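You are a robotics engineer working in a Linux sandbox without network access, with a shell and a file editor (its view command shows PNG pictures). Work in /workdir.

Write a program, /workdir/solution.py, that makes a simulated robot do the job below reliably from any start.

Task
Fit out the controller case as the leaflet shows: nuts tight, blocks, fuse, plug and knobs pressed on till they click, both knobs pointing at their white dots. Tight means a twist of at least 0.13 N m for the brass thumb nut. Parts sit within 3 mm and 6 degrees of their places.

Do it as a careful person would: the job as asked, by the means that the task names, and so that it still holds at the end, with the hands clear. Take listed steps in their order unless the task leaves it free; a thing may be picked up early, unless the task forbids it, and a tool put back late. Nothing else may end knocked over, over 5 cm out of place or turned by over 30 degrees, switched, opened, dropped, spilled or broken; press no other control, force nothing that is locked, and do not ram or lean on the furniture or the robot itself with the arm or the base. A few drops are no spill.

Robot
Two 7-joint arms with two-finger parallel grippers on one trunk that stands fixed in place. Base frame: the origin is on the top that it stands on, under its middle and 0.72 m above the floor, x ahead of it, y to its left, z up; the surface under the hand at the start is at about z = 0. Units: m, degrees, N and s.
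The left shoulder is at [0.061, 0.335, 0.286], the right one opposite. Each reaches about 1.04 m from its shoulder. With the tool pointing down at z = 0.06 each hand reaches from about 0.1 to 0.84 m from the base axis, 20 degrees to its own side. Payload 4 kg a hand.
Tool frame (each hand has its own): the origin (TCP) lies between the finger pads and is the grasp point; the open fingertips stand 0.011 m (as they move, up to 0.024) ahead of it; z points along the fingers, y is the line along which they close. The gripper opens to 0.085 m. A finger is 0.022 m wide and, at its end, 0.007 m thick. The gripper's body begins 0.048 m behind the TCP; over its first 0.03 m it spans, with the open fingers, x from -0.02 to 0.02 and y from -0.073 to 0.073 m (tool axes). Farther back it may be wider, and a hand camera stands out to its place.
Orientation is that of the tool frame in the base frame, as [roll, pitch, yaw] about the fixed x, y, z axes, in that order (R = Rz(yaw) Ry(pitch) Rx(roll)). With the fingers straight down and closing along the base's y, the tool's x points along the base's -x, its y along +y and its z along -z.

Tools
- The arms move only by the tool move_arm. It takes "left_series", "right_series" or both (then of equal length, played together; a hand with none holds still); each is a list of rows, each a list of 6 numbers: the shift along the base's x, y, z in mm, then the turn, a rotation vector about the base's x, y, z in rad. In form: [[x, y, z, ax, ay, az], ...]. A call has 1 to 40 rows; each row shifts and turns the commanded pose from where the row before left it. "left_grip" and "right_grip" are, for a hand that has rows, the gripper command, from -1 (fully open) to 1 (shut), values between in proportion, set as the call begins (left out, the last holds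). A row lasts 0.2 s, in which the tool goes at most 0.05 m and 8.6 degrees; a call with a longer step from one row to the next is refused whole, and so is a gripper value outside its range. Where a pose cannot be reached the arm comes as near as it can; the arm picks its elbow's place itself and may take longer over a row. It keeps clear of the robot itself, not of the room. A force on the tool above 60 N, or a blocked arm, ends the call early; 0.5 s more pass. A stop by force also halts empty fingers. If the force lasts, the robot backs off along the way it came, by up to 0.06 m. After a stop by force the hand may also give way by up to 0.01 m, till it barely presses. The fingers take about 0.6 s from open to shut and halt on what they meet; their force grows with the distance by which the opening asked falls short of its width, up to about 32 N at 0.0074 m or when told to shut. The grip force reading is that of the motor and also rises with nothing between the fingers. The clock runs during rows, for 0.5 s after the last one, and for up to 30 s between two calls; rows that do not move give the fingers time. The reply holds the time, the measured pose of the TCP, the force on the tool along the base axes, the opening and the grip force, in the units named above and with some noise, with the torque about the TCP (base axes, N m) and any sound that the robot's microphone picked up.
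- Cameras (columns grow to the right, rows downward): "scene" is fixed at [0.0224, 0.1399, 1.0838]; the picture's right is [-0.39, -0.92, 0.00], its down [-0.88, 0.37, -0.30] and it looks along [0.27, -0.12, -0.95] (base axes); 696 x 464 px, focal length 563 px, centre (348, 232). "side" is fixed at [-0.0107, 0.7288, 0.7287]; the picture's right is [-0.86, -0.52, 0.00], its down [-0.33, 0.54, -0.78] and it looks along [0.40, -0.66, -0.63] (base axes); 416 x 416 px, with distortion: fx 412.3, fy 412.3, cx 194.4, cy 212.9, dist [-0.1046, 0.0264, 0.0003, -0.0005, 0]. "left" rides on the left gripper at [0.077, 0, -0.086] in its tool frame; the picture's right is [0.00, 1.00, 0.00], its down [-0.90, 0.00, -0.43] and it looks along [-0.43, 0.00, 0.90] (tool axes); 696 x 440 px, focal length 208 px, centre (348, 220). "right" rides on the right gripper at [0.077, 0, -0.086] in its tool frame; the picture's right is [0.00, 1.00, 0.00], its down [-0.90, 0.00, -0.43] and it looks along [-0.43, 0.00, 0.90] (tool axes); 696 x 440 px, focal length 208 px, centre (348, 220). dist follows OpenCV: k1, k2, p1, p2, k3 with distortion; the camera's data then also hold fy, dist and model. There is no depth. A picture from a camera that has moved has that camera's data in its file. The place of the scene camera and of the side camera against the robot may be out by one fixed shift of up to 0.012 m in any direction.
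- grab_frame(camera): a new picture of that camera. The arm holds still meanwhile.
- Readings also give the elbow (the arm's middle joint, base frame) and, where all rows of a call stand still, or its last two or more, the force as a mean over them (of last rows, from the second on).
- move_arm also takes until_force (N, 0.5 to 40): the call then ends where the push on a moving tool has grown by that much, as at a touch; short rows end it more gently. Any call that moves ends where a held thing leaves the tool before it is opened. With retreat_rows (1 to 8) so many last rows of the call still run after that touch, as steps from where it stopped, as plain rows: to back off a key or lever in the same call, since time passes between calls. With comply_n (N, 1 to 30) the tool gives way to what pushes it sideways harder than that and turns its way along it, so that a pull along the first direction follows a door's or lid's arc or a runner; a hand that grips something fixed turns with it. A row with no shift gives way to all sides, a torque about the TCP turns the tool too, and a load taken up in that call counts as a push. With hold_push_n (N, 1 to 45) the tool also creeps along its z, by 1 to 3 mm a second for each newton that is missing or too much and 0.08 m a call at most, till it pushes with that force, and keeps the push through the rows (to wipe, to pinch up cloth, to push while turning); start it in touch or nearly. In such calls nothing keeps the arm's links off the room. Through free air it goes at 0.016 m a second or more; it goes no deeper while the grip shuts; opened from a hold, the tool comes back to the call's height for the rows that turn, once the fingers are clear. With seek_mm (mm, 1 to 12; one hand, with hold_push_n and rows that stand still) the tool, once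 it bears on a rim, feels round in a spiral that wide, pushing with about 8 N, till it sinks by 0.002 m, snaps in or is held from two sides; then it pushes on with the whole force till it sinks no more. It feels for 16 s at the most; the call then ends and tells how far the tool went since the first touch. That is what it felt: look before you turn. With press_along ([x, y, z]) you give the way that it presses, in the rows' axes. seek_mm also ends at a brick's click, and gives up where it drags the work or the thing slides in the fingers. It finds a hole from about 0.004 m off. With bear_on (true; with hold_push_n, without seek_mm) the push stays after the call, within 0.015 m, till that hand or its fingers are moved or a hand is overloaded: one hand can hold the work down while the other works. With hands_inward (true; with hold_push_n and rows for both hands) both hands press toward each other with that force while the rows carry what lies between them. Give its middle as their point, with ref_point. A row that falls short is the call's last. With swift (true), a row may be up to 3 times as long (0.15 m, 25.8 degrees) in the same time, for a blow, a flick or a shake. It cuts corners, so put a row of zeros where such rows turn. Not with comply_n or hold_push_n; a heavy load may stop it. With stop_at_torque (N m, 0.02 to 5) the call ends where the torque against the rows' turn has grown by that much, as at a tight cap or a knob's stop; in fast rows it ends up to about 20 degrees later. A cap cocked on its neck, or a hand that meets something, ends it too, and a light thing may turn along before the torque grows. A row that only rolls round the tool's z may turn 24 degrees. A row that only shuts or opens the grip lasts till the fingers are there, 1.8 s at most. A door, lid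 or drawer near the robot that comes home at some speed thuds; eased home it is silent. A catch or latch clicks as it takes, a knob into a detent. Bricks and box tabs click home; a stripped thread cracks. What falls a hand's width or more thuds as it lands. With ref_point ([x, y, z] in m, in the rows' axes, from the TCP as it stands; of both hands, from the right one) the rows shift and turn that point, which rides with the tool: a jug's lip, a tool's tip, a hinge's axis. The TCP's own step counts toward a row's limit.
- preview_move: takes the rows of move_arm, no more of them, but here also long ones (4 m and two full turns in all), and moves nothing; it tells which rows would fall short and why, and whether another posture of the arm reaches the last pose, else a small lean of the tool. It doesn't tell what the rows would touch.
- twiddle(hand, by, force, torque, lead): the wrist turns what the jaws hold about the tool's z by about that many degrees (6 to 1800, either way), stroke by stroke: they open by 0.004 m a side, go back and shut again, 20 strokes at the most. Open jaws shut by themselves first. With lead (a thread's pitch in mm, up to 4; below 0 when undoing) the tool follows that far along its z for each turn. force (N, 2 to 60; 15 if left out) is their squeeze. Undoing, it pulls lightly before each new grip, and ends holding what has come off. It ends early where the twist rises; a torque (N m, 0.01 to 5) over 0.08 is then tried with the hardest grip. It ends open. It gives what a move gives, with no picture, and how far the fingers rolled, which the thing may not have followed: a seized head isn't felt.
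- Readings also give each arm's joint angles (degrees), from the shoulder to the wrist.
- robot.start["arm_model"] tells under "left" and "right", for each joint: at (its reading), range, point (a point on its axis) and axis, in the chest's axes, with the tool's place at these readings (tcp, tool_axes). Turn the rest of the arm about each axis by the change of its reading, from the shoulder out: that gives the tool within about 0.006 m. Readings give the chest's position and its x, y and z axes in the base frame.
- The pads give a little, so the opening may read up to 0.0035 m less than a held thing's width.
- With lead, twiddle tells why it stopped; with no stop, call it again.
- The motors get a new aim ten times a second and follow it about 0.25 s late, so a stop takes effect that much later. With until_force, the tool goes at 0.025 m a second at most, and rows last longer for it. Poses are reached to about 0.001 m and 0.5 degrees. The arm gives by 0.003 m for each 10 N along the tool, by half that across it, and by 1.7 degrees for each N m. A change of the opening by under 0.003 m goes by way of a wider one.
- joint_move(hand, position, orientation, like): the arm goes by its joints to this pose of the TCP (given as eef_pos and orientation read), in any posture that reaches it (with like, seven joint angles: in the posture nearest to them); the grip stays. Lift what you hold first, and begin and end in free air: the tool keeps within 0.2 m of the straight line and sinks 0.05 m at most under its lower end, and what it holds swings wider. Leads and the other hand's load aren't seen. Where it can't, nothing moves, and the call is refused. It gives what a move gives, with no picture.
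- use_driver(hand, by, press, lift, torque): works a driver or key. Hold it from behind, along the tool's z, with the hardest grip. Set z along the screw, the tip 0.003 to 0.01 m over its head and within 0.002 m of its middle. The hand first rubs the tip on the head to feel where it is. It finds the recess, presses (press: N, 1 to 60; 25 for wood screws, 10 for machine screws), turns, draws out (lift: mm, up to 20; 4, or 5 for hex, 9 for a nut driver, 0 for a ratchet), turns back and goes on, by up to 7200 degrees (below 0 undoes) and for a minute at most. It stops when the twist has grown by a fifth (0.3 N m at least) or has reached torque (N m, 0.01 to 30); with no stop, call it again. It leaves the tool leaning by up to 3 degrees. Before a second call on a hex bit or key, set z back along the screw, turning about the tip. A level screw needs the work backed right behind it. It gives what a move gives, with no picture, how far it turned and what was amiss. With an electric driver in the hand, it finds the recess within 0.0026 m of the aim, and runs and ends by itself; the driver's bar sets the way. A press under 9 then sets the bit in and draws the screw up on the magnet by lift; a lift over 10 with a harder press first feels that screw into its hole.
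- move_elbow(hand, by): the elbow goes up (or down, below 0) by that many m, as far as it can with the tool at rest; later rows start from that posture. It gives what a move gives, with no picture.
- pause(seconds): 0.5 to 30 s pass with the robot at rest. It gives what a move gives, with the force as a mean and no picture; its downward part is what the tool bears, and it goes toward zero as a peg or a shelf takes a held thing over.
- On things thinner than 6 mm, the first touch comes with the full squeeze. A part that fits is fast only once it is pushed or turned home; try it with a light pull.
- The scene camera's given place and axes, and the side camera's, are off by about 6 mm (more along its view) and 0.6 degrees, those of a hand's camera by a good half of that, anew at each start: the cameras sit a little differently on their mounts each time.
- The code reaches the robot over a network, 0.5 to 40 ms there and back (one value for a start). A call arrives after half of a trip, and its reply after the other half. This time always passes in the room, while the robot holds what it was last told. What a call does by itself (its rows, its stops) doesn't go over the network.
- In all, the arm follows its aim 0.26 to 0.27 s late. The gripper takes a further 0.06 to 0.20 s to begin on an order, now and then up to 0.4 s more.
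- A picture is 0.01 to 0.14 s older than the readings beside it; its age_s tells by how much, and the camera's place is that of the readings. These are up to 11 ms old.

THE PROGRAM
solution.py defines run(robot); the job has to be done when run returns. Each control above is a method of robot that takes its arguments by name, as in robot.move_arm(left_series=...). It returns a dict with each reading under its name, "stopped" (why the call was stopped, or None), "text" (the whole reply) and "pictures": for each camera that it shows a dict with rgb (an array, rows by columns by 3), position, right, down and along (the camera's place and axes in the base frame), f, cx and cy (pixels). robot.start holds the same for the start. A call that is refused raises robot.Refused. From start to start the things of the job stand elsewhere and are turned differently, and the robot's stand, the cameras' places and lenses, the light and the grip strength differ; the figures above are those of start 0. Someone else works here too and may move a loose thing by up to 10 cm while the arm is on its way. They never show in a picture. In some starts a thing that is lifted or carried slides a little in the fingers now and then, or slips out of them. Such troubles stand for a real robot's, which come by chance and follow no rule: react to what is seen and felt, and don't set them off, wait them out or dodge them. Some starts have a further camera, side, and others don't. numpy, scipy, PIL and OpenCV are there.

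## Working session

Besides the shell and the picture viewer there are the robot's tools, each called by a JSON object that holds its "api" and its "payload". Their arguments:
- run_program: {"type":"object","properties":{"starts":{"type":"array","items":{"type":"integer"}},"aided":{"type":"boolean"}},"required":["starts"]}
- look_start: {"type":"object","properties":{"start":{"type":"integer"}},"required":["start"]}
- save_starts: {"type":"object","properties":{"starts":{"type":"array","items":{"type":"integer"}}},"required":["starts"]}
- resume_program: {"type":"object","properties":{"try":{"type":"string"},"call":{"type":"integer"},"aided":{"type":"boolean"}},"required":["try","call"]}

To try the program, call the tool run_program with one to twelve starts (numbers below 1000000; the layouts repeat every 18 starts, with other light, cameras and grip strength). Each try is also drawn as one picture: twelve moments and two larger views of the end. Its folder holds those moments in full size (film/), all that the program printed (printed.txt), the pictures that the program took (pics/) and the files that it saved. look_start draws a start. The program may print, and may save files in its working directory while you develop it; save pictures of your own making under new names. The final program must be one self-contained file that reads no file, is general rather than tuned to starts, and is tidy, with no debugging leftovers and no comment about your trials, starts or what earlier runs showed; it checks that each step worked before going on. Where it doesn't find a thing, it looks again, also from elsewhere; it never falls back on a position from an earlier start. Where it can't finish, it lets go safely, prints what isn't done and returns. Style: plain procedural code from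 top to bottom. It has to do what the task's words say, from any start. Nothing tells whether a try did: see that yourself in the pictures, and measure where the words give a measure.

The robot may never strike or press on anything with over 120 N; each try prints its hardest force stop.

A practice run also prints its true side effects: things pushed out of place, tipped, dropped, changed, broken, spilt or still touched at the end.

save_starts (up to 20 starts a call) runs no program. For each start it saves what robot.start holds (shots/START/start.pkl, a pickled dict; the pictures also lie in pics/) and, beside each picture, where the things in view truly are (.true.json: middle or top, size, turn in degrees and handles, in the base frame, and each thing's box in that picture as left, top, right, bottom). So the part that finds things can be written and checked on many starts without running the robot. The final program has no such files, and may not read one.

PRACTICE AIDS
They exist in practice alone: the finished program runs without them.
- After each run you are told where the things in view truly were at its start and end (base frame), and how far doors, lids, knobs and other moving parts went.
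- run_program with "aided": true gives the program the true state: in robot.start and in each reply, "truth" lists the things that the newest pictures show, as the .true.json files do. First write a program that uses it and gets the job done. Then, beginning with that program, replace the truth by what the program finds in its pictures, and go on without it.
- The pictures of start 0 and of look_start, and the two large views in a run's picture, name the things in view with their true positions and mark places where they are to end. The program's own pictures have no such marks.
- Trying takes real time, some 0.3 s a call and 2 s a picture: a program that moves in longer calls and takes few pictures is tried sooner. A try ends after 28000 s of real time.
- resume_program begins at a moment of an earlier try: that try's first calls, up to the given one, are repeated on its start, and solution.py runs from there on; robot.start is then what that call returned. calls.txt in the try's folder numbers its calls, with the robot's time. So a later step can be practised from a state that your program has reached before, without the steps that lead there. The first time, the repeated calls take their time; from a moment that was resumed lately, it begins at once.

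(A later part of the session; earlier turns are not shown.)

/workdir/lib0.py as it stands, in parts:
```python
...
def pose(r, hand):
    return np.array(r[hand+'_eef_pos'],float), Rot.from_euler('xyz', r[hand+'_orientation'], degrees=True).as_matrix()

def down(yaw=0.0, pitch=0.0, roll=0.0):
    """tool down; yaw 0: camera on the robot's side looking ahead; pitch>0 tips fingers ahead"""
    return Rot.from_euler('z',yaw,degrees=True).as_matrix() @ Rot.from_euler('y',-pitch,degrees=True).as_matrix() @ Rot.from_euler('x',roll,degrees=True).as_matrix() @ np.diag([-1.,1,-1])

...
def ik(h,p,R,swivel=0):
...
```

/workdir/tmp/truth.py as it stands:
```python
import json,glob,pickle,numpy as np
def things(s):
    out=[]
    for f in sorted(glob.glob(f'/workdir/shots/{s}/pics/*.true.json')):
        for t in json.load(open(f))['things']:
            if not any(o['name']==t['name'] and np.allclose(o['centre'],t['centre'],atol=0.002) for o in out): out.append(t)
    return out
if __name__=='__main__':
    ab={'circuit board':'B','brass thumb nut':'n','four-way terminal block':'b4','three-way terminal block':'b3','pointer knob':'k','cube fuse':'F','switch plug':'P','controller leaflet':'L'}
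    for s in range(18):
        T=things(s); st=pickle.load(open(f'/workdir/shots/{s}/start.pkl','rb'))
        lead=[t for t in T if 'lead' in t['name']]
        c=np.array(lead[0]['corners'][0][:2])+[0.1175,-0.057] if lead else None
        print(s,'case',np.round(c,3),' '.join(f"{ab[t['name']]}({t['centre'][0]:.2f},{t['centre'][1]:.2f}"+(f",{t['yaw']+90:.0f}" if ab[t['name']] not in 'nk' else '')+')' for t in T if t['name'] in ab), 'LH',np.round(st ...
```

View /workdir/tmp/a.png

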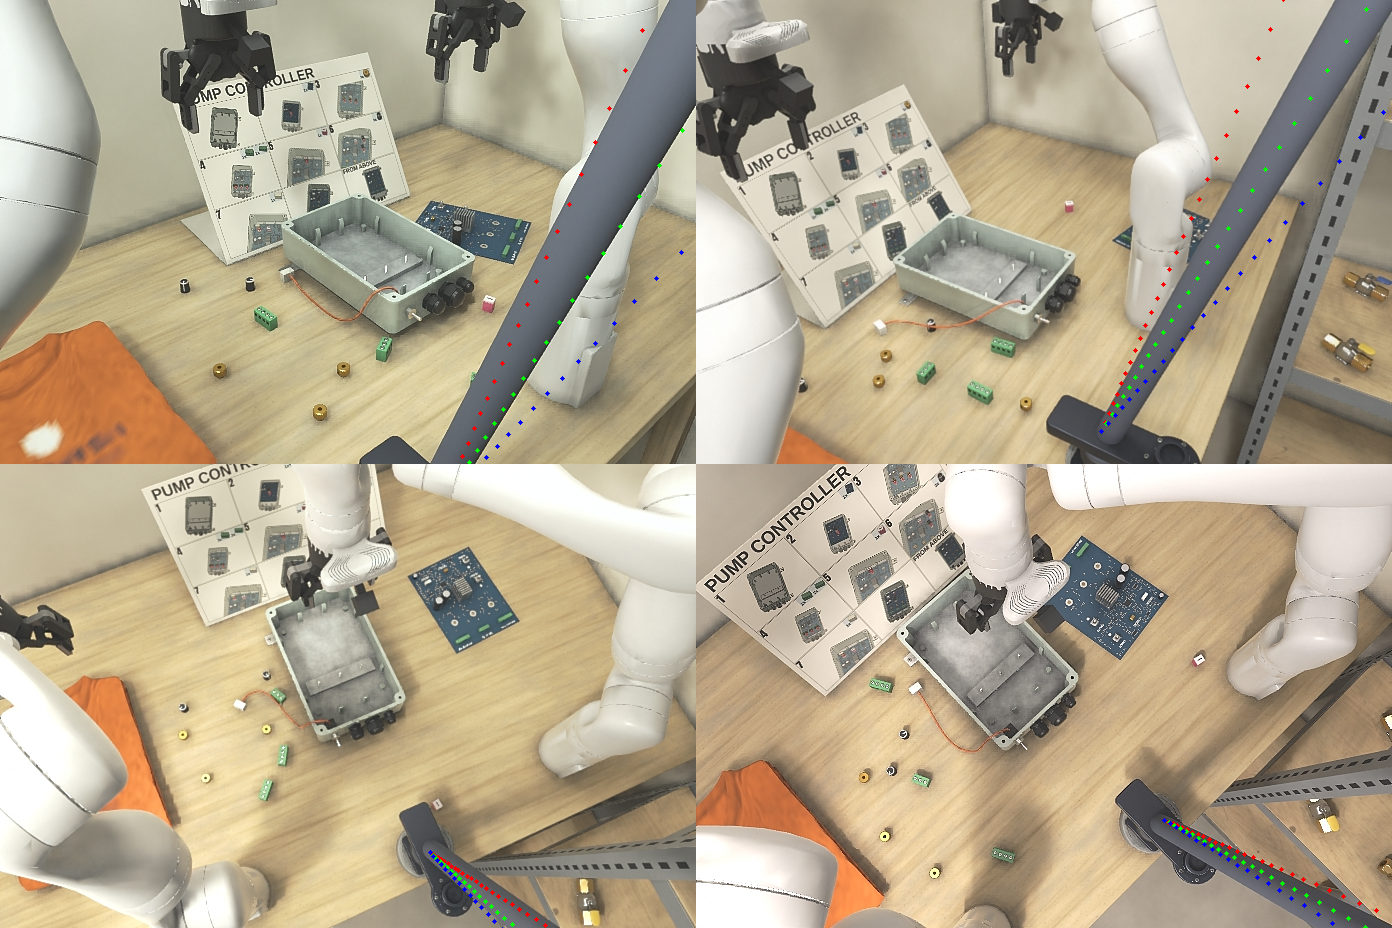

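```bash
mkdir -p /workdir/src; cd /workdir; cat > src/a_base.py <<'E'
"""Fit out the controller case: board, nuts, terminal blocks, fuse, knobs and plug.

Lengths are in mm, angles in degrees, and poses are 4 x 4 matrices in the base frame.
"""
import itertools
from types import SimpleNamespace

import cv2
import numpy as np
from scipy.optimize import least_squares, minimize
from scipy.spatial.transform import Rotation

inv = np.linalg.inv
norm = np.linalg.norm

# The case: origin on the bench under its middle, x away from the cable glands.
RIM = 78.0
CASE_HOLES = np.array([[x, y, RIM] for x in (-128.2, 128.2) for y in (-79.1, 79.1)])
SWITCH = np.array([-117.5, 57.0, 57.0])
BOARD_SEAT = (10.0, 0.0, 34.0)

# The board: origin in the middle of its upper face, x away from the green headers.
RINGS = np.array([[-40.0, y, 0] for y in (-45, 0, 45)])
DOTS = np.array([[57.5, -50, 0], [7.5, -50, 0]])
SINK = (12.0, 0.0, 15.2)

# Loose parts: origin in the middle; wire openings, pointer and lead face -x.
SIZE = {"nut": (18, 18, 15), "block4": (15, 38, 21), "block3": (15, 29, 21),
        "fuse": (13, 16, 22), "knob": (15, 15, 19), "plug": (13, 21, 18),
        "board": (34, 24, 36.6)}
ROUND = ("nut", "knob")

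# The leaflet's steps after the board: part and the place of its middle on the board.
STEPS = [("nut", (-40, 0, 7.5)), ("nut", (-40, -45, 7.5)), ("nut", (-40, 45, 7.5)),
         ("block4", (-81, -52, 10.5)), ("block3", (-81, 0, 10.5)), ("block4", (-81, 52, 10.5)),
         ("fuse", (72, 0, 11)), ("knob", (72, -50, 16)), ("knob", (22, -50, 16)),
         ("plug", (66, 48, 9))]

SIDE = {"left": 1, "right": -1}
HOVER = 140.0

S = SimpleNamespace()


class Trouble(Exception):
    """An attempt went wrong; the step may be tried again."""


# ---------------------------------------------------------------- geometry

def shift(x=0.0, y=0.0, z=0.0):
    T = np.eye(4)
    T[:3, 3] = x, y, z
    return T


def turn(axis, angle):
    c, s = np.cos(np.radians(angle)), np.sin(np.radians(angle))
    i, j = {"x": (1, 2), "y": (2, 0), "z": (0, 1)}[axis]
    T = np.eye(4)
    T[i, i], T[i, j], T[j, i], T[j, j] = c, -s, s, c
    return T


def flat(x, y, yaw, z=0.0):
    return shift(x, y, z) @ turn("z", yaw)


def nudge(v):
    """The pose of a shift v[:3] and a rotation vector v[3:]."""
    T = shift(*v[:3])
    T[:3, :3] = Rotation.from_rotvec(v[3:6], degrees=True).as_matrix()
    return T


def apply(T, points):
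    return np.asarray(points, float) @ T[:3, :3].T + T[:3, 3]


def heading(v):
    return np.degrees(np.arctan2(v[1], v[0]))


def wrap(angle):
    return (angle + 180) % 360 - 180


def at_height(T, z):
    return shift(z=z - T[2, 3]) @ T


def circle(radius, count, z=0.0):
    a = np.linspace(0, 2 * np.pi, count, endpoint=False)
    return np.c_[radius * np.cos(a), radius * np.sin(a), np.full(count, z)]


def grid(*axes):
    return np.stack(np.meshgrid(*axes, indexing="ij"), -1).reshape(-1, len(axes)).astype(float)


DOWN = turn("y", 180)
E
cat > src/b_arm.py <<'E'


# ---------------------------------------------------------------- arm model

UPPER, FORE, WRIST = 420.8, 314.3, 309.5
LOW = np.array([-170, -120, -170, 8, -170, 12, -168])
HIGH = np.array([170, 120, 170, 143.5, 170, 114, 168])


def shoulder(hand):
    return np.array([60.0, 330.0 * SIDE[hand], 286.0])


def solve(hand, T):
    """Joint angles for a tool pose with the elbow up, or None."""
    s = SIDE[hand]
    w = T[:3, 3] - WRIST * T[:3, 2] - shoulder(hand)
    d = norm(w)
    if not abs(UPPER - FORE) < d < UPPER + FORE:
        return None
    q4 = np.degrees(np.arccos((d * d - UPPER ** 2 - FORE ** 2) / (2 * UPPER * FORE)))
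    q2 = np.degrees(np.arccos(w[2] / d) - np.arccos((UPPER ** 2 + d * d - FORE ** 2) / (2 * UPPER * d)))
    W = turn("y", -q2 - q4) @ turn("z", -heading(w)) @ T @ turn("z", 180)
    q5 = heading(W[:2, 2])
    W = turn("z", -q5) @ W
    q6 = heading((W[2, 2], W[0, 2]))
    q = np.array([-s * heading(w), q2, 0, q4, s * q5, q6, s * heading((W[1, 1], W[1, 0]))])
    return q if (q >= LOW).all() and (q <= HIGH).all() else None


def links(hand, q):
    """Elbow, wrist and tool pose at these joint angles."""
    s = SIDE[hand]
    E = shift(*shoulder(hand)) @ turn("z", -s * q[0]) @ turn("y", q[1]) @ shift(z=UPPER)
    W = E @ turn("z", s * q[2]) @ turn("y", q[3]) @ shift(z=FORE)
    T = W @ turn("z", s * q[4]) @ turn("y", q[5]) @ turn("z", s * q[6] + 180) @ shift(z=WRIST)
    return E[:3, 3], W[:3, 3], T


def gripper(gap):
    """Balls (x, y, z, radius) in the tool frame that outline the hand at this opening."""
    g = gap / 2
    rows = [(24, g + 7, 11), (17, g + 7, 11), (16, g + 14, 11), (6, g + 14, 11), (-4, g + 14, 11),
            (-14, g + 14, 11), (-21, g + 30, 19), (-36, g * 0.7 + 42, 19), (-52, g * 0.4 + 55, 19),
            (-70, 66, 19)]
    balls = [(a * half, b * y, z, 0) for z, outer, half in rows for y in (g, outer)
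             for a in (-1, 0, 1) for b in (-1, 1)]
    balls += [(0, 0, -85, 40), (77, 0, -92, 26), (-36, 0, -100, 26), (52, 22, -150, 38), (52, -22, -150, 38)]
    balls += [(0, 0, -z, 46) for z in (125, 165, 205, 245, 285)]
    return np.array(balls, float)


def box(T, low, high, upright_cylinder=False):
    low, high = np.array(low, float), np.array(high, float)
    return inv(T @ shift(*(low + high) / 2)), (high - low) / 2, upright_cylinder


def part_box(kind, T):
    half = np.array(SIZE[kind]) / 2
    return box(T, -half, half, kind in ROUND)


def outline(kind):
    """Balls in a part's own frame that outline it."""
    if kind == "board":
        points = grid(np.linspace(-101, 101, 9), np.linspace(-77, 77, 7), [-3]) - SINK
    elif kind in ROUND:
        points = np.vstack([circle(SIZE[kind][0] / 2, 8, z * SIZE[kind][2] / 2) for z in (-1, 1)])
    else:
        points = grid(*[(-h / 2, h / 2) for h in SIZE[kind]])
    return np.c_[points, np.zeros(len(points))]


def obstacles(hand, but=None):
    """Boxes for all that this hand has to keep off, leaving out one thing."""
    eye = np.eye(4)
    found = [box(eye, (-100, -26, 0), (62, 26, 102)), box(eye, (-47, -47, 0), (47, 47, 45), True),
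             box(shift(-5, 0, 100) @ turn("y", -14), (-22, -22, 0), (22, 22, 900), True)]
    for name in SIDE:
        found.append(box(shift(*shoulder(name)), (-48, -48, -286), (48, 48, -90), True))
        found.append(box(shift(*shoulder(name)), (-68, -68, -90), (68, 68, 60), True))
    other = "left" if hand == "right" else "right"
    elbow, wrist, tool = links(other, joints(other))
    for a, b, r in ((shoulder(other), elbow, 65), (elbow, wrist, 60), (wrist, tool[:3, 3], 95)):
        along = flat(*a[:2], heading(b - a), a[2]) @ turn("y", heading(((b - a)[2], norm((b - a)[:2]))))
        found.append(box(along, (-r, -r, -50), (r, r, norm(b - a) + 30), True))
    if S.case is not None:
        for s in (-1, 1):
            found.append(box(S.case @ shift(y=87 * s), (-140, -3, 0), (140, 3, RIM)))
            found.append(box(S.case @ shift(x=136.5 * s), (-3, -90, 0), (3, 90, RIM)))
            found.append(box(S.case @ shift(y=860 * s), (-2000, -300, 0), (2000, 300, 2000))
                         if s == SIDE[hand] else box(S.case, (480, -2000, 0), (900, 2000, 2000)))
        found.append(box(S.case, (-180, -75, 0), (-140, 80, 66)))
        found.append(box(S.case, (-134, 48, 0), (-108, 84, 60)))
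    if S.leaflet is not None:
        found.append(box(S.leaflet @ turn("y", 27), (0, -212, -20), (150, 212, 300)))
    for thing in S.things + S.fitted:
        if thing is but:
            continue
        found.append(part_box(thing.kind, thing.T))
        if thing.kind == "board":
            B = thing.T @ inv(shift(*SINK))
            found += [box(B, (-102, -78, -30), (102, 78, 1)), box(B, (-1, 30, 0), (23, 69, 33))]
    return [np.array(column) for column in zip(*found)]


def distance(balls, boxes):
    """The least distance between any of the balls and any of the boxes."""
    frames, half, cylinder = boxes
    p = np.abs(balls[:, :3] @ frames[:, :3, :3].transpose(0, 2, 1) + frames[:, None, :3, 3])
    p[cylinder, :, 0] = np.hypot(p[cylinder, :, 0], p[cylinder, :, 1])
    p[cylinder, :, 1] = 0
    p -= half[:, None]
    return (norm(np.maximum(p, 0), axis=2) + np.minimum(p.max(2), 0) - balls[:, 3]).min()


def carried(T, balls):
    return np.c_[apply(T, balls[:, :3]), balls[:, 3]]


def clearance(hand, q, balls, boxes):
    """The room left round the hand and forearm; thick parts count with a margin."""
    elbow, wrist, tool = links(hand, q)
    forearm = np.c_[np.linspace(elbow, wrist, 6), np.full(6, 52)]
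    balls = np.vstack([carried(tool, balls), forearm])
    balls[balls[:, 3] > 0, 3] += 6
    return min(distance(balls, boxes), (balls[:, 2] - balls[:, 3]).min() + 10)


# ---------------------------------------------------------------- moving

def act(name, **arguments):
    try:
        S.reply = getattr(S.robot, name)(**arguments)
    except S.robot.Refused as refusal:
        raise Trouble(f"{name} was refused: {refusal}")
    S.clicked = S.clicked or any(line.startswith("heard") and ("snap" in line or "click" in line)
                                 for line in S.reply["text"].splitlines())
    return S.reply["stopped"]


def where(hand):
    T = shift(*np.array(S.reply[hand + "_eef_pos"]) * 1000)
    T[:3, :3] = Rotation.from_euler("xyz", S.reply[hand + "_orientation"], degrees=True).as_matrix()
    return T


def joints(hand):
    return np.array(S.reply[hand + "_joint angles"])


def opening(hand):
    return S.reply[hand + "_finger_gap"] * 1000


def rows(hand, series, **options):
    """Play rows, and keep track of the commanded pose."""
    stopped = act("move_arm", **{hand + "_series": np.array(series, float).tolist()}, **options)
    if stopped or options.get("hold_push_n"):
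        S.aim[hand] = where(hand)
    else:
        for row in series:
            S.aim[hand][:3, 3] += row[:3]
            S.aim[hand][:3, :3] = Rotation.from_rotvec(row[3:]).as_matrix() @ S.aim[hand][:3, :3]
    return stopped


def slide(hand, by, step=20.0, **options):
    count = min(40, max(1, int(np.ceil(norm(by) / step))))
    return rows(hand, [np.r_[np.array(by) / count, 0, 0, 0]] * count, **options)


def grip(hand, gap):
    rows(hand, [np.zeros(6)], **{hand + "_grip": float(np.clip(1 - gap / 42.5, -1, 1))})


def swing(hand, q):
    """Go by the joints to this posture."""
    T = links(hand, q)[2]
    stopped = act("joint_move", hand=hand, position=(T[:3, 3] / 1000).tolist(), like=q.tolist(),
                  orientation=Rotation.from_matrix(T[:3, :3]).as_euler("xyz", degrees=True).tolist())
    S.aim[hand] = where(hand) if stopped else T
    if stopped:
        raise Trouble(f"the {hand} arm was stopped: {stopped}")


def step_to(hand, T):
    q = solve(hand, T)
    if q is None:
        raise Trouble(f"a pose is beyond the {hand} arm")
    swing(hand, q)


def route(hand, start, goal, balls, boxes):
    """Postures that lead clear of everything from start to goal, or None."""
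    up = np.array([0, -1, 0, 0, 0, 0.5, 0])
    need = min(15, clearance(hand, start, balls, boxes) - 2, clearance(hand, goal, balls, boxes) - 2)
    middle = (start + goal) / 2
    for via in ([], [middle + 8 * up], [middle + 20 * up], [start + 15 * up, goal + 15 * up],
                [start + 30 * up, goal + 30 * up]):
        stops = [start] + via + [goal]
        if all(clearance(hand, q, balls, boxes) >= need for a, b in zip(stops, stops[1:])
               for q in np.linspace(a, b, 3 + int(np.abs(b - a).max() / 5))):
            return stops[1:]
    return None


def travel(hand, T, load=None):
    """Go through free air to T; load is the thing in the hand."""
    balls = gripper(opening(hand))
    if load is not None:
        balls = np.vstack([balls, carried(load.grasp, outline(load.kind))])
    goal = solve(hand, T)
    stops = None if goal is None else route(hand, joints(hand), goal, balls, obstacles(hand, load))
    if stops is None:
        raise Trouble(f"no free way for the {hand} arm")
    for q in stops:
        swing(hand, q)


def rise(hand):
    height = where(hand)[2, 3]
    if height < HOVER - 5:
        slide(hand, (0, 0, HOVER - height))


def park(hand):
    """Fold the arm up beside its base, as far outward as there is room."""
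    rise(hand)
    boxes, roll = obstacles(hand), np.clip(joints(hand)[6], -160, 160)
    for outward in (60, 45, 30, 15, 0):
        q = np.array([-outward, 5, 0, 112, 0, 63, roll])
        if clearance(hand, q, gripper(85), boxes) > 10:
            if np.abs(q - joints(hand)).max() > 3:
                travel(hand, links(hand, q)[2])
            return


def take_turn(hand):
    """Let this arm work, with the other one out of its way."""
    if S.working != hand:
        park("left" if hand == "right" else "right")
        S.working = hand
E
cat > tmp/t_ik.py <<'E'
import sys; sys.path.insert(0,'/workdir')
exec(open('/workdir/src/a_base.py').read()+open('/workdir/src/b_arm.py').read())
import lib0,pickle,time
np.set_printoptions(suppress=True,precision=1)
for h in SIDE:
    for yaw,pitch,roll in ((30,0,0),(100,20,0),(-120,10,20)):
        p=np.array([400,100*SIDE[h],100.]); R=lib0.down(yaw,pitch,roll); T=np.eye(4); T[:3,:3]=R; T[:3,3]=p
        q=solve(h,T); print(q,lib0.ik(h,p/1000,R), None if q is None else np.abs(links(h,q)[2]-T).max())
st=pickle.load(open('/workdir/shots/0/start.pkl','rb')); S.reply=st
for h in SIDE: print(links(h,joints(h))[2][:3,3],where(h)[:3,3], links(h,joints(h))[0],st[h+'_elbow'])
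print(links('left',np.array([-60,5,0,112,0,63,0]))[2], links('right',np.array([-30,5,0,112,0,63,0]))[2])
print(np.allclose(DOWN[:3,:3],lib0.down(0)))
S.case=flat(394,11,0); S.leaflet=flat(583,10,0); S.things=[];S.fitted=[]
b=obstacles('right'); t=time.time(); g=gripper(85)
for i in range(100): c=clearance('right',joints('right'),g,b)
print(c,(time.time()-t)*10,'ms')
E
python tmp/t_ik.py
```

```text
[ 34.1  29.8   0.  110.4   0.   39.8 115.9] [ 34.1  29.8   0.  110.4   0.   39.8 115.9] 5.684341886080802e-14
[43.  39.3  0.  95.4 13.5 62.2 28.9] [43.  39.3 -0.  95.4 13.5 62.2 28.9] 1.2789769243681803e-13
[ 26.   23.9   0.  130.9 -62.8  12.1 -27.4] [ 26.   23.9  -0.  130.9 -62.8  12.1 -27.4] 7.105427357601002e-14
None [ 34.1  29.8   0.  110.4  -0.   39.8 175.9] None
[ 19.3  29.3   0.  117.1 -35.5  35.5 -69.8] [ 19.3  29.3  -0.  117.1 -35.5  35.5 -69.8] 5.684341886080802e-14
[ 50.1  33.8   0.  108.6  29.5  47.8 -10.3] [ 50.1  33.8  -0.  108.6  29.5  47.8 -10.3] 1.1368683772161603e-13
[446.8 433.5 349. ] [453.2 433.1 347. ] [157.8 315.  695. ] [0.1612, 0.3233, 0.694]
[377.    1.8 366.7] [376.1   2.5 366.6] [ 158.8 -224.4  681.2] [0.1607, -0.2281, 0.6805]
[[  0.5   0.9   0.  218.4]
 [  0.9  -0.5   0.  604.3]
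 [  0.    0.   -1.  253. ]
 [  0.    0.    0.    1. ]] [[   0.9   -0.5    0.   334.3]
 [  -0.5   -0.9   -0.  -488.4]
 [   0.     0.    -1.   253. ]
 [   0.     0.     0.     1. ]]
True
250.3597154280585 0.26213645935058594 ms
```

```bash
cd /workdir; python - <<'E'
s=open('src/b_arm.py').read()
old=s[s.index("            found.append(box(S.case @ shift(y=860"):s.index("        found.append(box(S.case, (-180")]
s=s.replace(old,"""            fence = s * (max(s * S.case[1, 3], 0) + 860)
            found.append(box(shift(y=fence), (-2000, -300, 0), (2000, 300, 2000)))
        found.append(box(shift(S.case[0, 3] + 450), (0, -2000, 0), (300, 2000, 2000)))
""")
open('src/b_arm.py','w').write(s)
E
cat > src/c_look.py <<'E'


# ---------------------------------------------------------------- taking pictures

LENS = np.array([77.0, 0.0, -86.0])


def vantage(hand, eye, target, yaws):
    """The handiest tool pose with the camera at eye and the target in view, with its cost."""
    boxes, balls, now = obstacles(hand), gripper(85), joints(hand)
    options = []
    for yaw, lean in itertools.product(yaws, (0, 15, 30, 45, -15)):
        T = turn("z", yaw) @ turn("y", -lean) @ DOWN
        T[:3, 3] = eye - T[:3, :3] @ LENS
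        x, y, z = apply(inv(T), target) - LENS
        q = solve(hand, T)
        if q is not None and T[2, 3] > HOVER - 25 and -0.55 < x / z < 0.22 and abs(y) < z:
            options.append((np.abs(q - now).max() + 3 * abs(lean), q, T))
    for cost, q, T in sorted(options, key=lambda option: option[0]):
        if clearance(hand, q, balls, boxes) > 15:
            return cost, T
    return np.inf, None
E
cat > tmp/dev.py <<'E'

# ---- dev helpers
import pickle
KIND={'circuit board':'board','brass thumb nut':'nut','four-way terminal block':'block4','three-way terminal block':'block3','pointer knob':'knob','cube fuse':'fuse','switch plug':'plug'}
LOG=[]
def true_things(t):
    t=t['things'] if isinstance(t,dict) else t
    out=[]
    for x in t:
        if x['name'] in KIND:
            k=KIND[x['name']]; c=np.array(x['centre'])*1000
            T=flat(c[0],c[1],x['yaw']+90,c[2])
            if k=='board': T=T@shift(SINK[0],0,0)
            out.append(SimpleNamespace(kind=k,T=T,tilt=x['tilt']))
    return out
def snap(cam,tag):
    r=S.robot.grab_frame(camera=cam); p=r['pictures'][cam]
    LOG.append(dict(tag=tag,cam=cam,pic={k:v for k,v in p.items() if k!='rgb'},png=cv2.imencode('.png',p['rgb'])[1],truth=r.get('truth'),read={k:v for k,v in S.reply.items() if k not in('pictures','text','truth','arm_model')}))
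    return r
def dump(): pickle.dump(LOG,open('log.pkl','wb'))
E
cat > tmp/collect.py <<'E'

def eye_look(target,off,h,tag,yaws=range(0,360,15),hands=None):
    target=np.array(target,float); eye=np.r_[target[:2]+off,h]
    best=None
    for hand in hands or sorted(SIDE,key=lambda n:n!=S.working):
        c,T=vantage(hand,eye,target,yaws)
        if T is None:
            keep=S.reply; 
        if T is not None: best=hand; break
    if best is None: print('no view',tag); return
    try:
        take_turn(best); c,T=vantage(best,eye,target,yaws); travel(best,T); snap(best,tag)
    except Trouble as e: print(tag,'trouble',e); return
    print(tag,best,np.round(T[:3,3]),'t',S.reply['time_s'])
    return best
def run(robot):
    import time; t0=time.time()
    S.robot=robot; S.reply=robot.start; S.clicked=False; S.working=None; S.fitted=[]
    S.aim={h:where(h) for h in SIDE}
    tr=robot.start['truth']; tr=tr['things'] if isinstance(tr,dict) else tr
    S.things=true_things(tr)
    lead=[x for x in tr if 'lead' in x['name']][0]; cs=[c for c in lead['corners'] if abs(c[2]-0.057)<0.0015]
    c=np.array(cs[0])*1000-SWITCH; S.case=flat(c[0],c[1],0)
    L=[x for x in tr if 'leaflet' in x['name']]
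    S.leaflet=flat(L[0]['centre'][0]*1000,L[0]['centre'][1]*1000,L[0]['yaw']+90)@shift(-96.5) if L else S.case@shift(150,110)
    print('case',c)
    LOG.append(dict(tag='start',truth=tr,pics={n:dict(pic={k:v for k,v in p.items() if k!='rgb'},png=cv2.imencode('.png',p['rgb'])[1]) for n,p in robot.start['pictures'].items()}))
    C=apply(S.case,(0,0,RIM))
    try:
      for hand in ('right','left'):
        if norm((C-shoulder(hand))[:2])>800: continue
        take_turn(hand)
        for off,h,yaws in (((0,-20),290,(90,)),((0,-60),226,(90,)),((-60,-40),400,(45,60,30)),((0,20),290,(-90,)),((0,60),226,(-90,)),((-60,40),400,(-45,-60,-30))):
            eye_look(C,off,h,'cal',yaws,[hand])
        s=SIDE[hand]
        eye_look(C+(-30,s*250,-78),(0,-s*30),380,'survey',(s*90,s*75,s*105,0,s*15),[hand])
        eye_look(C+(-220,s*150,-78),(0,-s*30),330,'survey',hands=[hand])
      for t in sorted(S.things,key=lambda t:-t.T[1,3]):
        p=t.T[:3,3]; hs=sorted(SIDE,key=lambda n:norm((p-shoulder(n))[:2])+(600 if norm((p-shoulder(n))[:2])<200 else 0))
        if norm((C-shoulder('left'))[:2])>800: hs=['right']
        for off in ((-45,45),(-45,-45)):
            hand=eye_look(p,off,226 if t.kind!='board' else 270,'side '+t.kind,hands=hs)
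        if hand is None: continue
        opts=[]
        for yaw in (range(0,360,30) if t.kind in ROUND else (heading(t.T[:2,0])+90,heading(t.T[:2,0])-90)):
            for lean in (0,15,-15,30,-30,45,-45):
                T=flat(p[0],p[1],yaw,20)@turn('y',-lean)@DOWN@shift(z=-15); T=shift(z=45 if t.kind!='board' else 60)@T
                q=solve(hand,T)
                if q is not None and clearance(hand,q,gripper(35),obstacles(hand))>6: opts.append((abs(lean)*5+np.abs(q-joints(hand)).max(),T))
        if not opts or solve(hand,at_height(min(opts,key=lambda o:o[0])[1],HOVER)) is None: print('no pregrasp',t.kind); continue
        T=min(opts,key=lambda o:o[0])[1]
        try:
            grip(hand,35); travel(hand,at_height(T,HOVER)); step_to(hand,T); snap(hand,'pre '+t.kind); rise(hand)
        except Trouble as e: print('pre trouble',e)
    finally:
        dump(); print('done sim',S.reply['time_s'],'wall',time.time()-t0)
E
cat > tmp/fake.py <<'E'
import sys,pickle,numpy as np
sys.path.insert(0,'/workdir/tmp')
from truth import things
from scipy.spatial.transform import Rotation
class Fake:
    class Refused(Exception): pass
    def __init__(s,n,g):
        s.g=g; s.start=pickle.load(open(f'/workdir/shots/{n}/start.pkl','rb')); s.start['truth']=things(n); s.r=dict(s.start); s.r['text']=''
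    def put(s,h,T,q):
        s.r=dict(s.r); s.r[h+'_eef_pos']=list(T[:3,3]/1000); s.r[h+'_orientation']=list(Rotation.from_matrix(T[:3,:3]).as_euler('xyz',degrees=True)); s.r[h+'_joint angles']=list(q)
    def joint_move(s,hand,position,orientation,like):
        s.r['time_s']+=1+np.abs(np.array(like)-s.r[hand+'_joint angles']).max()/20
        s.put(hand,s.g['links'](hand,np.array(like))[2],like); return s.r
    def move_arm(s,**k):
        for h in ('left','right'):
            if h+'_series' in k:
                T=s.g['where'](h)
                for row in k[h+'_series']:
                    T[:3,3]+=row[:3]; T[:3,:3]=Rotation.from_rotvec(row[3:]).as_matrix()@T[:3,:3]
                q=s.g['solve'](h,T)
                if q is None: print('FAKE: unreachable row'); q=s.r[h+'_joint angles']
                s.put(h,T,q); s.r['time_s']+=0.5+0.2*len(k[h+'_series'])
                if h+'_grip' in k: s.r[h+'_finger_gap']=0.0425*(1-k[h+'_grip'])
        return s.r
    def grab_frame(s,camera): return dict(pictures=s.start['pictures'],truth=s.start['truth'])
if __name__=='__main__':
    import os; os.chdir('/workdir/tmp')
    for n in map(int,sys.argv[1:]):
        g={}; exec(open('/workdir/solution.py').read(),g); print('=====',n); g['run'](Fake(n,g))
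E
cat src/a_base.py src/b_arm.py src/c_look.py tmp/dev.py tmp/collect.py > solution.py; python tmp/fake.py 0; python tmp/fake.py 1 2 3 4 5 6 7 8 9 10 11 12 13 14 15 16 17 | grep -v -E "^(cal|side|survey).* t "
```

```text
===== 0
case [394.5  11.    0. ]
cal right [394.  68. 204.] t 17.242727570731212
cal right [394.  28. 140.] t 18.882398690443715
cal right [383.  55. 337.] t 21.39010447771466
cal right [394. -46. 204.] t 33.22837950782415
cal right [394.  -6. 140.] t 34.63640513535668
cal right [373. -16. 314.] t 37.084718978831546
survey right [ 345. -283.  294.] t 39.875499253778315
survey right [ 229. -163.  244.] t 42.63982401993696
cal left [394.  68. 204.] t 58.10087213302052
cal left [394.  28. 140.] t 59.530249514293274
cal left [373.  38. 314.] t 61.981952137302706
cal left [394. -46. 204.] t 73.74694654514671
cal left [394.  -6. 140.] t 75.38403540043122
cal left [373. -16. 314.] t 78.01966107543096
survey left [345. 305. 294.] t 90.9144235100012
survey left [229. 185. 244.] t 93.69468119171208
side nut left [388. 435. 140.] t 97.61216639624163
side nut left [388. 345. 140.] t 99.36748690203862
side nut left [304. 406. 140.] t 106.48934326454979
side nut left [304. 316. 140.] t 108.5193244882511
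side knob left [442. 417. 140.] t 115.83729889658808
side knob left [442. 327. 140.] t 117.50038937074143
side block4 right [245. 251. 140.] t 130.68773929778254
side block4 right [248. 181. 140.] t 132.5629832975807
side plug right [386. 191. 140.] t 141.05172461127728
side plug right [386. 101. 140.] t 143.040837333823
side nut right [214. 190. 140.] t 154.0339708421346
side nut right [204. 138. 140.] t 156.50602974426775
side block4 right [153. 180. 140.] t 163.78683323521227
side block4 right [143. 128. 140.] t 166.29218323306972
side knob right [309. 188. 140.] t 174.1798373290126
side knob right [312. 118. 140.] t 175.9129970772216
side block3 right [259. 182. 140.] t 183.23740469052703
side block3 right [262. 112. 140.] t 184.9538369324765
no pregrasp block3
no view side fuse
side fuse right [ -31. -116.  123.] t 194.23964325300724
no pregrasp fuse
side board right [ 378. -181.  184.] t 204.04093253950057
side board right [ 378. -271.  184.] t 205.77006574486484
done sim 210.5388461592764 wall 1.974463701248169
===== 1
case [ 689.5 -520.     0. ]
no view survey
no view side fuse
no view side fuse
done sim 131.7926039371325 wall 1.3967137336730957
===== 2
case [394.5  11.    0. ]
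no pregrasp fuse
done sim 202.8449683365818 wall 1.76973557472229
===== 3
case [394.5  11.    0. ]
no view side fuse
done sim 234.23394835675225 wall 1.774721384048462
===== 4
case [394.5  11.    0. ]
no view side block4
no view side block4
done sim 202.02910010915357 wall 1.6104090213775635
===== 5
case [394.5  11.    0. ]
no view side nut
no view side nut
done sim 208.16309351333928 wall 1.662959098815918
===== 6
case [394.5  11.    0. ]
no pregrasp plug
done sim 216.47341940223336 wall 1.718907117843628
===== 7
case [394.5  11.    0. ]
done sim 222.28281728720967 wall 1.6911134719848633
===== 8
case [294.5  11.    0. ]
no view side nut
no view side plug
no view side fuse
done sim 244.9761038473239 wall 1.779653787612915
===== 9
case [ 394.5 -289.     0. ]
no view cal
no view cal
no view side block4
side fuse trouble no free way for the left arm
side fuse trouble no free way for the left arm
done sim 183.1836941851956 wall 1.66713285446167
===== 10
case [344.5  11.    0. ]
no view side nut
no view side nut
side fuse trouble no free way for the left arm
no view side fuse
done sim 217.67534729407734 wall 1.6935975551605225
===== 11
case [294.5  11.    0. ]
no view side block4
no view side nut
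no pregrasp nut
done sim 251.55009433197108 wall 1.798931360244751
===== 12
case [394.5  11.    0. ]
no view side nut
done sim 228.69058199950007 wall 1.7722852230072021
===== 13
case [394.5  11.    0. ]
no view side fuse
done sim 233.6188258275475 wall 1.8130855560302734
===== 14
case [394.5  11.    0. ]
no view side nut
no view side nut
no view side block4
no view side fuse
no view side fuse
done sim 196.4434222121651 wall 1.6134400367736816
===== 15
case [ 344.5 -239.     0. ]
no view survey
no pregrasp block4
done sim 197.45423545938704 wall 1.7681541442871094
===== 16
case [394.5  11.    0. ]
no view side block3
no view side nut
no view side block4
done sim 249.0632422684987 wall 1.710240125656128
===== 17
case [ 344.5 -239.     0. ]
no view survey
done sim 203.62295451446715 wall 1.6889095306396484
```

{"api": "run_program", "payload": {"starts": [1,7,8,15], "aided": true}}

```text
start 1: the program ran to its end; ended at 121 s after 105 calls; force stops 0; side effects: none; picture: runs/012_start1/film.png
truly, at the start (base frame, m): circuit board middle [0.689, -0.728, 0.018], turned -62.0 degrees; brass thumb nut middle [0.518, -0.362, 0.008], turned 97.0 degrees; brass thumb nut middle [0.565, -0.203, 0.008], turned 137.0 degrees; brass thumb nut middle [0.576, -0.134, 0.008], turned -148.0 degrees; four-way terminal block middle [0.477, -0.402, 0.011], turned -63.0 degrees; three-way terminal block middle [0.464, -0.313, 0.011], turned -94.0 degrees; four-way terminal block middle [0.658, -0.276, 0.011], turned -60.0 degrees; pointer knob middle [0.711, -0.222, 0.01], turned -172.0 degrees; pointer knob middle [0.58, -0.06, 0.01], turned -47.0 degrees; cube fuse middle [0.941, -0.615, 0.011], turned -125.0 degrees; switch plug middle [0.663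, -0.211, 0.009], turned -17.0 degrees; folded orange t-shirt middle [0.319, -0.038, 0.029], turned -44.0 degrees; folded orange t-shirt middle [0.321, -0.031, 0.009], turned -46.0 degrees; orange switch lead middle [0.607, -0.344, 0.045]
truly, at the end (base frame, m): circuit board middle [0.689, -0.728, 0.018], turned -62.0 degrees; brass thumb nut middle [0.518, -0.362, 0.008], turned 97.0 degrees; brass thumb nut middle [0.565, -0.203, 0.008], turned 137.0 degrees; brass thumb nut middle [0.576, -0.134, 0.008], turned -148.0 degrees; four-way terminal block middle [0.477, -0.402, 0.011], turned -63.0 degrees; three-way terminal block middle [0.464, -0.313, 0.011], turned -94.0 degrees; four-way terminal block middle [0.658, -0.276, 0.011], turned -60.0 degrees; pointer knob middle [0.711, -0.222, 0.01], turned -172.0 degrees; pointer knob middle [0.58, -0.06, 0.01], turned -47.0 degrees; cube fuse middle [0.941, -0.615, 0.011], turned -125.0 degrees; switch plug middle [0.663, -0.211, 0.009], turned -17.0 degrees; orange switch lead middle [0.607, -0.344, 0.045]
truly, parts that move: second ball valve lever turns from 90 (shut) to 0 (open) degrees: -0 at the start, -0 to -0 on the way, -0 at the end
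case [ 689.5 -520.     0. ]
cal right [ 690. -463.  204.] t 8.1
cal right [ 690. -503.  140.] t 9.3
cal right [ 668. -493.  314.] t 11.6
cal right [ 690. -577.  204.] t 23.1
cal right [ 690. -537.  140.] t 24.6
cal right [ 668. -547.  314.] t 27.0
no view survey
survey right [ 508. -707.  244.] t 29.6
side knob right [574. -82. 140.] t 33.7
side knob right [ 574. -172.  140.] t 34.9
side nut right [ 570. -156.  140.] t 41.7
side nut right [ 570. -246.  140.] t 42.9
side nut right [ 558. -225.  140.] t 48.7
side nut right [ 540. -322.  140.] t 50.1
side plug right [ 638. -240.  140.] t 56.1
side plug right [ 638. -330.  140.] t 57.3
side knob right [ 720. -231.  140.] t 65.4
side knob right [ 720. -321.  140.] t 66.6
side block4 right [ 680. -270.  140.] t 72.3
side block4 right [ 680. -360.  140.] t 73.5
side block3 right [ 486. -307.  140.] t 81.9
side block3 right [ 473. -412.  140.] t 83.4
side nut right [ 453. -391.  140.] t 92.0
side nut right [ 473. -484.  140.] t 94.1
side block4 right [ 432. -434.  140.] t 100.4
side block4 right [ 432. -524.  140.] t 101.9
no view side fuse
no view side fuse
side board right [ 588. -716.  184.] t 110.6
side board right [ 580. -787.  184.] t 112.5
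done sim 120.5 wall 147.66703009605408

start 7: the program ran to its end; ended at 210 s after 134 calls; force stops 0; side effects: none; picture: runs/012_start7/film.png
truly, at the start (base frame, m): circuit board middle [0.226, -0.376, 0.018], turned -11.0 degrees; brass thumb nut middle [0.311, 0.347, 0.008], turned -123.0 degrees; brass thumb nut middle [0.35, 0.303, 0.008], turned 74.0 degrees; brass thumb nut middle [0.344, 0.189, 0.008], turned -148.0 degrees; four-way terminal block middle [0.249, 0.152, 0.011], turned 8.0 degrees; three-way terminal block middle [0.268, 0.232, 0.011], turned -46.0 degrees; four-way terminal block middle [0.429, 0.138, 0.011], turned 139.0 degrees; pointer knob middle [0.547, 0.226, 0.01], turned 26.0 degrees; pointer knob middle [0.608, 0.247, 0.01], turned -159.0 degrees; cube fuse middle [0.44, -0.251, 0.011], turned 132.0 degrees; switch plug middle [0.456, 0.183, 0.007], turned 9.0 degrees; orange switch lead middle [0.354, 0.149, 0.042]; controller leaflet middle [0.677, -0.008, 0.133], turned -88.0 degrees; folded orange t-shirt middle [0.399, 0.548, 0.029], turned -89.0 degrees; folded orange t-shirt middle [0.406, 0.551, 0.009], turned -91.0 degrees
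truly, at the end (base frame, m): circuit board middle [0.226, -0.376, 0.018], turned -11.0 degrees; brass thumb nut middle [0.311, 0.347, 0.008], turned -123.0 degrees; brass thumb nut middle [0.35, 0.303, 0.008], turned 74.0 degrees; brass thumb nut middle [0.344, 0.189, 0.008], turned -148.0 degrees; four-way terminal block middle [0.249, 0.152, 0.011], turned 8.0 degrees; three-way terminal block middle [0.268, 0.232, 0.011], turned -46.0 degrees; four-way terminal block middle [0.429, 0.138, 0.011], turned 139.0 degrees; pointer knob middle [0.547, 0.226, 0.01], turned 26.0 degrees; pointer knob middle [0.608, 0.247, 0.01], turned -159.0 degrees; cube fuse middle [0.44, -0.251, 0.011], turned 132.0 degrees; switch plug middle [0.456, 0.183, 0.007], turned 9.0 degrees; folded orange t-shirt middle [0.399, 0.548, 0.029], turned -89.0 degrees; folded orange t-shirt middle [0.406, 0.551, 0.009], turned -91.0 degrees; orange switch lead middle [0.354, 0.149, 0.042]
case [394.5  11.    0. ]
cal right [394.  68. 204.] t 17.6
cal right [394.  28. 140.] t 19.0
cal right [383.  55. 337.] t 21.4
cal right [394. -46. 204.] t 33.0
cal right [394.  -6. 140.] t 34.2
cal right [373. -16. 314.] t 36.6
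survey right [ 345. -283.  294.] t 39.0
survey right [ 229. -163.  244.] t 41.4
cal left [394.  68. 204.] t 55.8
cal left [394.  28. 140.] t 57.0
cal left [373.  38. 314.] t 59.2
cal left [394. -46. 204.] t 70.9
cal left [394.  -6. 140.] t 72.3
cal left [373. -16. 314.] t 74.8
survey left [345. 305. 294.] t 87.5
survey left [229. 185. 244.] t 89.9
side nut left [320. 446. 140.] t 94.0
side nut left [320. 356. 140.] t 95.7
side nut left [344. 415. 140.] t 103.0
side nut left [344. 325. 140.] t 104.7
side knob left [563. 369. 140.] t 112.1
side knob left [563. 279. 140.] t 113.4
side block3 left [277. 331. 140.] t 121.7
side block3 left [277. 241. 140.] t 123.7
side knob left [425. 271. 140.] t 135.2
side knob left [428. 201. 140.] t 136.5
side nut left [225. 214. 140.] t 144.5
side nut left [222. 144. 140.] t 145.9
side plug left [344. 190. 140.] t 152.2
side plug left [334. 138. 140.] t 154.0
side block4 left [150. 143. 140.] t 163.8
side block4 left [127. 107. 140.] t 166.5
side block4 left [310. 163. 140.] t 173.6
side block4 left [307.  93. 140.] t 174.8
side fuse right [ 434. -273.  140.] t 186.3
side fuse right [ 415. -370.  140.] t 187.8
side board right [ 238. -374.  184.] t 195.4
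side board right [ 222. -476.  184.] t 197.5
done sim 209.7 wall 228.69987440109253

start 8: the program ran to its end; ended at 226 s after 125 calls; force stops 0; side effects: none; picture: runs/012_start8/film.png
truly, at the start (base frame, m): circuit board middle [0.29, -0.234, 0.018], turned -141.0 degrees; brass thumb nut middle [0.076, 0.187, 0.008], turned 179.0 degrees; brass thumb nut middle [0.388, 0.254, 0.008], turned -34.0 degrees; brass thumb nut middle [0.422, 0.184, 0.008], turned 94.0 degrees; four-way terminal block middle [0.079, 0.105, 0.011], turned 135.0 degrees; three-way terminal block middle [0.343, 0.211, 0.011], turned -105.0 degrees; four-way terminal block middle [0.297, 0.219, 0.011], turned -174.0 degrees; pointer knob middle [0.356, 0.144, 0.01], turned 175.0 degrees; pointer knob middle [0.452, 0.308, 0.01], turned -159.0 degrees; cube fuse middle [0.149, -0.403, 0.011], turned 177.0 degrees; switch plug middle [0.016, 0.111, 0.012], turned -159.0 degrees; controller leaflet middle [0.575, -0.006, 0.133], turned -92.0 degrees; folded orange t-shirt middle [0.299, 0.548, 0.029], turned -89.0 degrees; folded orange t-shirt middle [0.306, 0.551, 0.009], turned -91.0 degrees; orange switch lead middle [0.12, 0.122, 0.043]
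truly, at the end (base frame, m): circuit board middle [0.29, -0.234, 0.018], turned -141.0 degrees; brass thumb nut middle [0.076, 0.187, 0.008], turned 179.0 degrees; brass thumb nut middle [0.388, 0.254, 0.008], turned -34.0 degrees; brass thumb nut middle [0.422, 0.184, 0.008], turned 94.0 degrees; four-way terminal block middle [0.079, 0.105, 0.011], turned 135.0 degrees; three-way terminal block middle [0.343, 0.211, 0.011], turned -105.0 degrees; four-way terminal block middle [0.297, 0.219, 0.011], turned -174.0 degrees; pointer knob middle [0.356, 0.144, 0.01], turned 175.0 degrees; pointer knob middle [0.452, 0.308, 0.01], turned -159.0 degrees; cube fuse middle [0.149, -0.403, 0.011], turned 177.0 degrees; switch plug middle [0.016, 0.111, 0.012], turned -159.0 degrees; folded orange t-shirt middle [0.299, 0.548, 0.029], turned -89.0 degrees; folded orange t-shirt middle [0.306, 0.551, 0.009], turned -91.0 degrees
case [294.5  11.    0. ]
cal right [294.  68. 204.] t 17.2
cal right [294.  28. 140.] t 18.6
cal right [301.  10. 314.] t 34.5
cal right [294. -46. 204.] t 41.0
cal right [294.  -6. 140.] t 42.3
cal right [273. -16. 314.] t 44.6
survey right [ 245. -283.  294.] t 47.1
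survey right [ 141. -148.  244.] t 50.1
cal left [294.  68. 204.] t 65.6
cal left [294.  28. 140.] t 66.9
cal left [273.  38. 314.] t 69.2
cal left [294. -46. 204.] t 80.7
cal left [294.  -6. 140.] t 82.2
cal left [301.  12. 314.] t 98.1
survey left [342. 231. 294.] t 100.4
survey left [149. 111. 244.] t 103.2
side knob left [474. 392. 140.] t 107.4
side knob left [474. 302. 140.] t 108.8
side nut left [410. 338. 140.] t 114.6
side nut left [410. 248. 140.] t 116.2
side block4 left [319. 302. 140.] t 121.9
side block4 left [319. 212. 140.] t 123.6
side block3 left [372. 276. 140.] t 130.4
side block3 left [372. 186. 140.] t 131.9
no view side nut
side nut right [108. 142. 140.] t 148.0
side nut left [377. 306. 140.] t 160.6
side nut left [397. 213. 140.] t 162.0
side knob left [350. 256. 140.] t 168.0
side knob left [350. 166. 140.] t 169.5
side plug left [ 45. 136. 140.] t 177.3
no view side plug
side block4 left [108. 130. 140.] t 179.1
side block4 left [108.  40. 140.] t 180.5
side board right [ 272. -273.  184.] t 193.9
side board right [ 253. -365.  184.] t 195.3
no view side fuse
side fuse right [ 156. -448.  123.] t 212.9
done sim 225.6 wall 236.59763932228088

start 15: the program ran to its end; ended at 181 s after 127 calls; force stops 0; side effects: none; picture: runs/012_start15/film.png
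truly, at the start (base frame, m): circuit board middle [0.108, -0.574, 0.018], turned 167.0 degrees; brass thumb nut middle [0.147, -0.05, 0.008], turned 66.0 degrees; brass thumb nut middle [0.366, 0.024, 0.008], turned 104.0 degrees; brass thumb nut middle [0.392, -0.02, 0.008], turned 65.0 degrees; four-way terminal block middle [0.218, -0.033, 0.011], turned -1.0 degrees; three-way terminal block middle [0.312, -0.023, 0.011], turned -89.0 degrees; four-way terminal block middle [0.237, -0.126, 0.011], turned -173.0 degrees; pointer knob middle [0.371, -0.11, 0.01], turned -177.0 degrees; pointer knob middle [0.465, 0.088, 0.01], turned -60.0 degrees; cube fuse middle [0.335, -0.548, 0.011], turned 42.0 degrees; switch plug middle [0.443, -0.063, 0.009], turned -18.0 degrees; orange switch lead middle [0.324, -0.123, 0.038]; controller leaflet middle [0.619, -0.231, 0.133], turned -91.0 degrees
truly, at the end (base frame, m): circuit board middle [0.108, -0.574, 0.018], turned 167.0 degrees; brass thumb nut middle [0.147, -0.05, 0.008], turned 66.0 degrees; brass thumb nut middle [0.366, 0.024, 0.008], turned 104.0 degrees; brass thumb nut middle [0.392, -0.02, 0.008], turned 65.0 degrees; four-way terminal block middle [0.218, -0.033, 0.011], turned -1.0 degrees; three-way terminal block middle [0.312, -0.023, 0.011], turned -89.0 degrees; four-way terminal block middle [0.237, -0.126, 0.011], turned -173.0 degrees; pointer knob middle [0.371, -0.11, 0.01], turned -177.0 degrees; pointer knob middle [0.465, 0.088, 0.01], turned -60.0 degrees; cube fuse middle [0.335, -0.548, 0.011], turned 42.0 degrees; switch plug middle [0.443, -0.063, 0.009], turned -18.0 degrees; folded orange t-shirt middle [0.349, 0.298, 0.029], turned -89.0 degrees; folded orange t-shirt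 middle [0.356, 0.301, 0.009], turned -91.0 degrees; second ball valve lever middle [-0.283, -0.513, -0.073], turned to -0.0 degrees (shut 90.0, open 0.0)
truly, parts that move: second ball valve lever turns from 90 (shut) to 0 (open) degrees: -0 at the start, -0 to -0 on the way, -0 at the end; ball valve lever turns from 90 (shut) to 0 (open) degrees: -0 at the start, -0 to -0 on the way, -0 at the end
case [ 344.5 -239.     0. ]
cal right [ 344. -182.  204.] t 5.8
cal right [ 344. -222.  140.] t 7.3
cal right [ 323. -212.  314.] t 9.8
cal right [ 344. -296.  204.] t 21.9
cal right [ 344. -256.  140.] t 23.4
cal right [ 323. -266.  314.] t 26.0
survey right [ 334. -533.  294.] t 28.9
no view survey
cal left [ 344. -182.  204.] t 36.9
cal left [ 344. -222.  140.] t 38.0
cal left [ 323. -212.  314.] t 40.2
cal left [ 344. -296.  204.] t 51.5
cal left [ 344. -256.  140.] t 53.5
cal left [ 351. -238.  314.] t 69.4
survey left [392. -19. 294.] t 72.5
survey left [ 202. -119.  244.] t 74.6
side knob left [497. 133. 140.] t 77.7
side knob left [497.  43. 140.] t 79.0
side nut left [398.  69. 140.] t 84.9
side nut left [398. -21. 140.] t 86.2
side nut left [421.  45. 140.] t 91.7
side nut left [421. -45. 140.] t 93.0
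side block3 left [341.  42. 140.] t 99.5
side block3 left [341. -48. 140.] t 101.0
side block4 right [240. -27. 140.] t 118.7
side block4 right [ 240. -117.  140.] t 120.0
side nut right [179.  -5. 140.] t 126.5
side nut right [179. -95. 140.] t 127.8
side plug right [418. -92. 140.] t 135.1
side plug right [ 418. -182.  140.] t 136.4
side knob right [400. -85. 140.] t 143.8
side knob right [ 400. -175.  140.] t 145.1
side block4 right [269. -81. 140.] t 151.2
side block4 right [ 269. -171.  140.] t 152.6
no pregrasp block4
side fuse right [ 328. -570.  140.] t 156.9
side fuse right [ 310. -667.  140.] t 158.2
side board right [   6. -595.  184.] t 170.3
side board right [  40. -705.  184.] t 172.1
done sim 181.1 wall 202.46953296661377
```

```bash
ls /workdir/runs
```

```text
002_start0
003_start0
004_start0
005_start0
006_start0
007_start0
008_start0
009_start0
010_start0
011_start0
012_start1
012_start15
012_start7
012_start8
```

```bash
cd /workdir; cat > tmp/data.py <<'E'
import pickle,glob,cv2,numpy as np
def load(run):
    L=pickle.load(open(f'/workdir/runs/{run}/log.pkl','rb'))
    for e in L:
        if 'pics' in e:
            for p in e['pics'].values(): p['pic']['rgb']=cv2.imdecode(p['png'],1)
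        elif 'png' in e: e['pic']['rgb']=cv2.imdecode(e['png'],1)
    return L
def sheet(ims,n,fn='/workdir/tmp/a.png'):
    ims=list(ims)
    while len(ims)%n: ims.append(ims[0]*0)
    cv2.imwrite(fn,np.vstack([np.hstack(ims[i:i+n]) for i in range(0,len(ims),n)])[...,::-1])
E
python - <<'E'
import sys; sys.path.insert(0,'tmp')
from data import *
L=load('012_start8'); print([e['tag'] for e in L])
sheet([L[i]['pic']['rgb'] for i in (1,2,3,7,8,15,16,17,19)],3)
E
```

```text
['start', 'cal', 'cal', 'cal', 'cal', 'cal', 'cal', 'survey', 'survey', 'cal', 'cal', 'cal', 'cal', 'cal', 'cal', 'survey', 'survey', 'side knob', 'side knob', 'pre knob', 'side nut', 'side nut', 'pre nut', 'side block4', 'side block4', 'pre block4', 'side block3', 'side block3', 'pre block3', 'side nut', 'pre nut', 'side nut', 'side nut', 'pre nut', 'side knob', 'side knob', 'pre knob', 'side plug', 'side block4', 'side block4', 'pre block4', 'side board', 'side board', 'pre board', 'side fuse', 'pre fuse']
```

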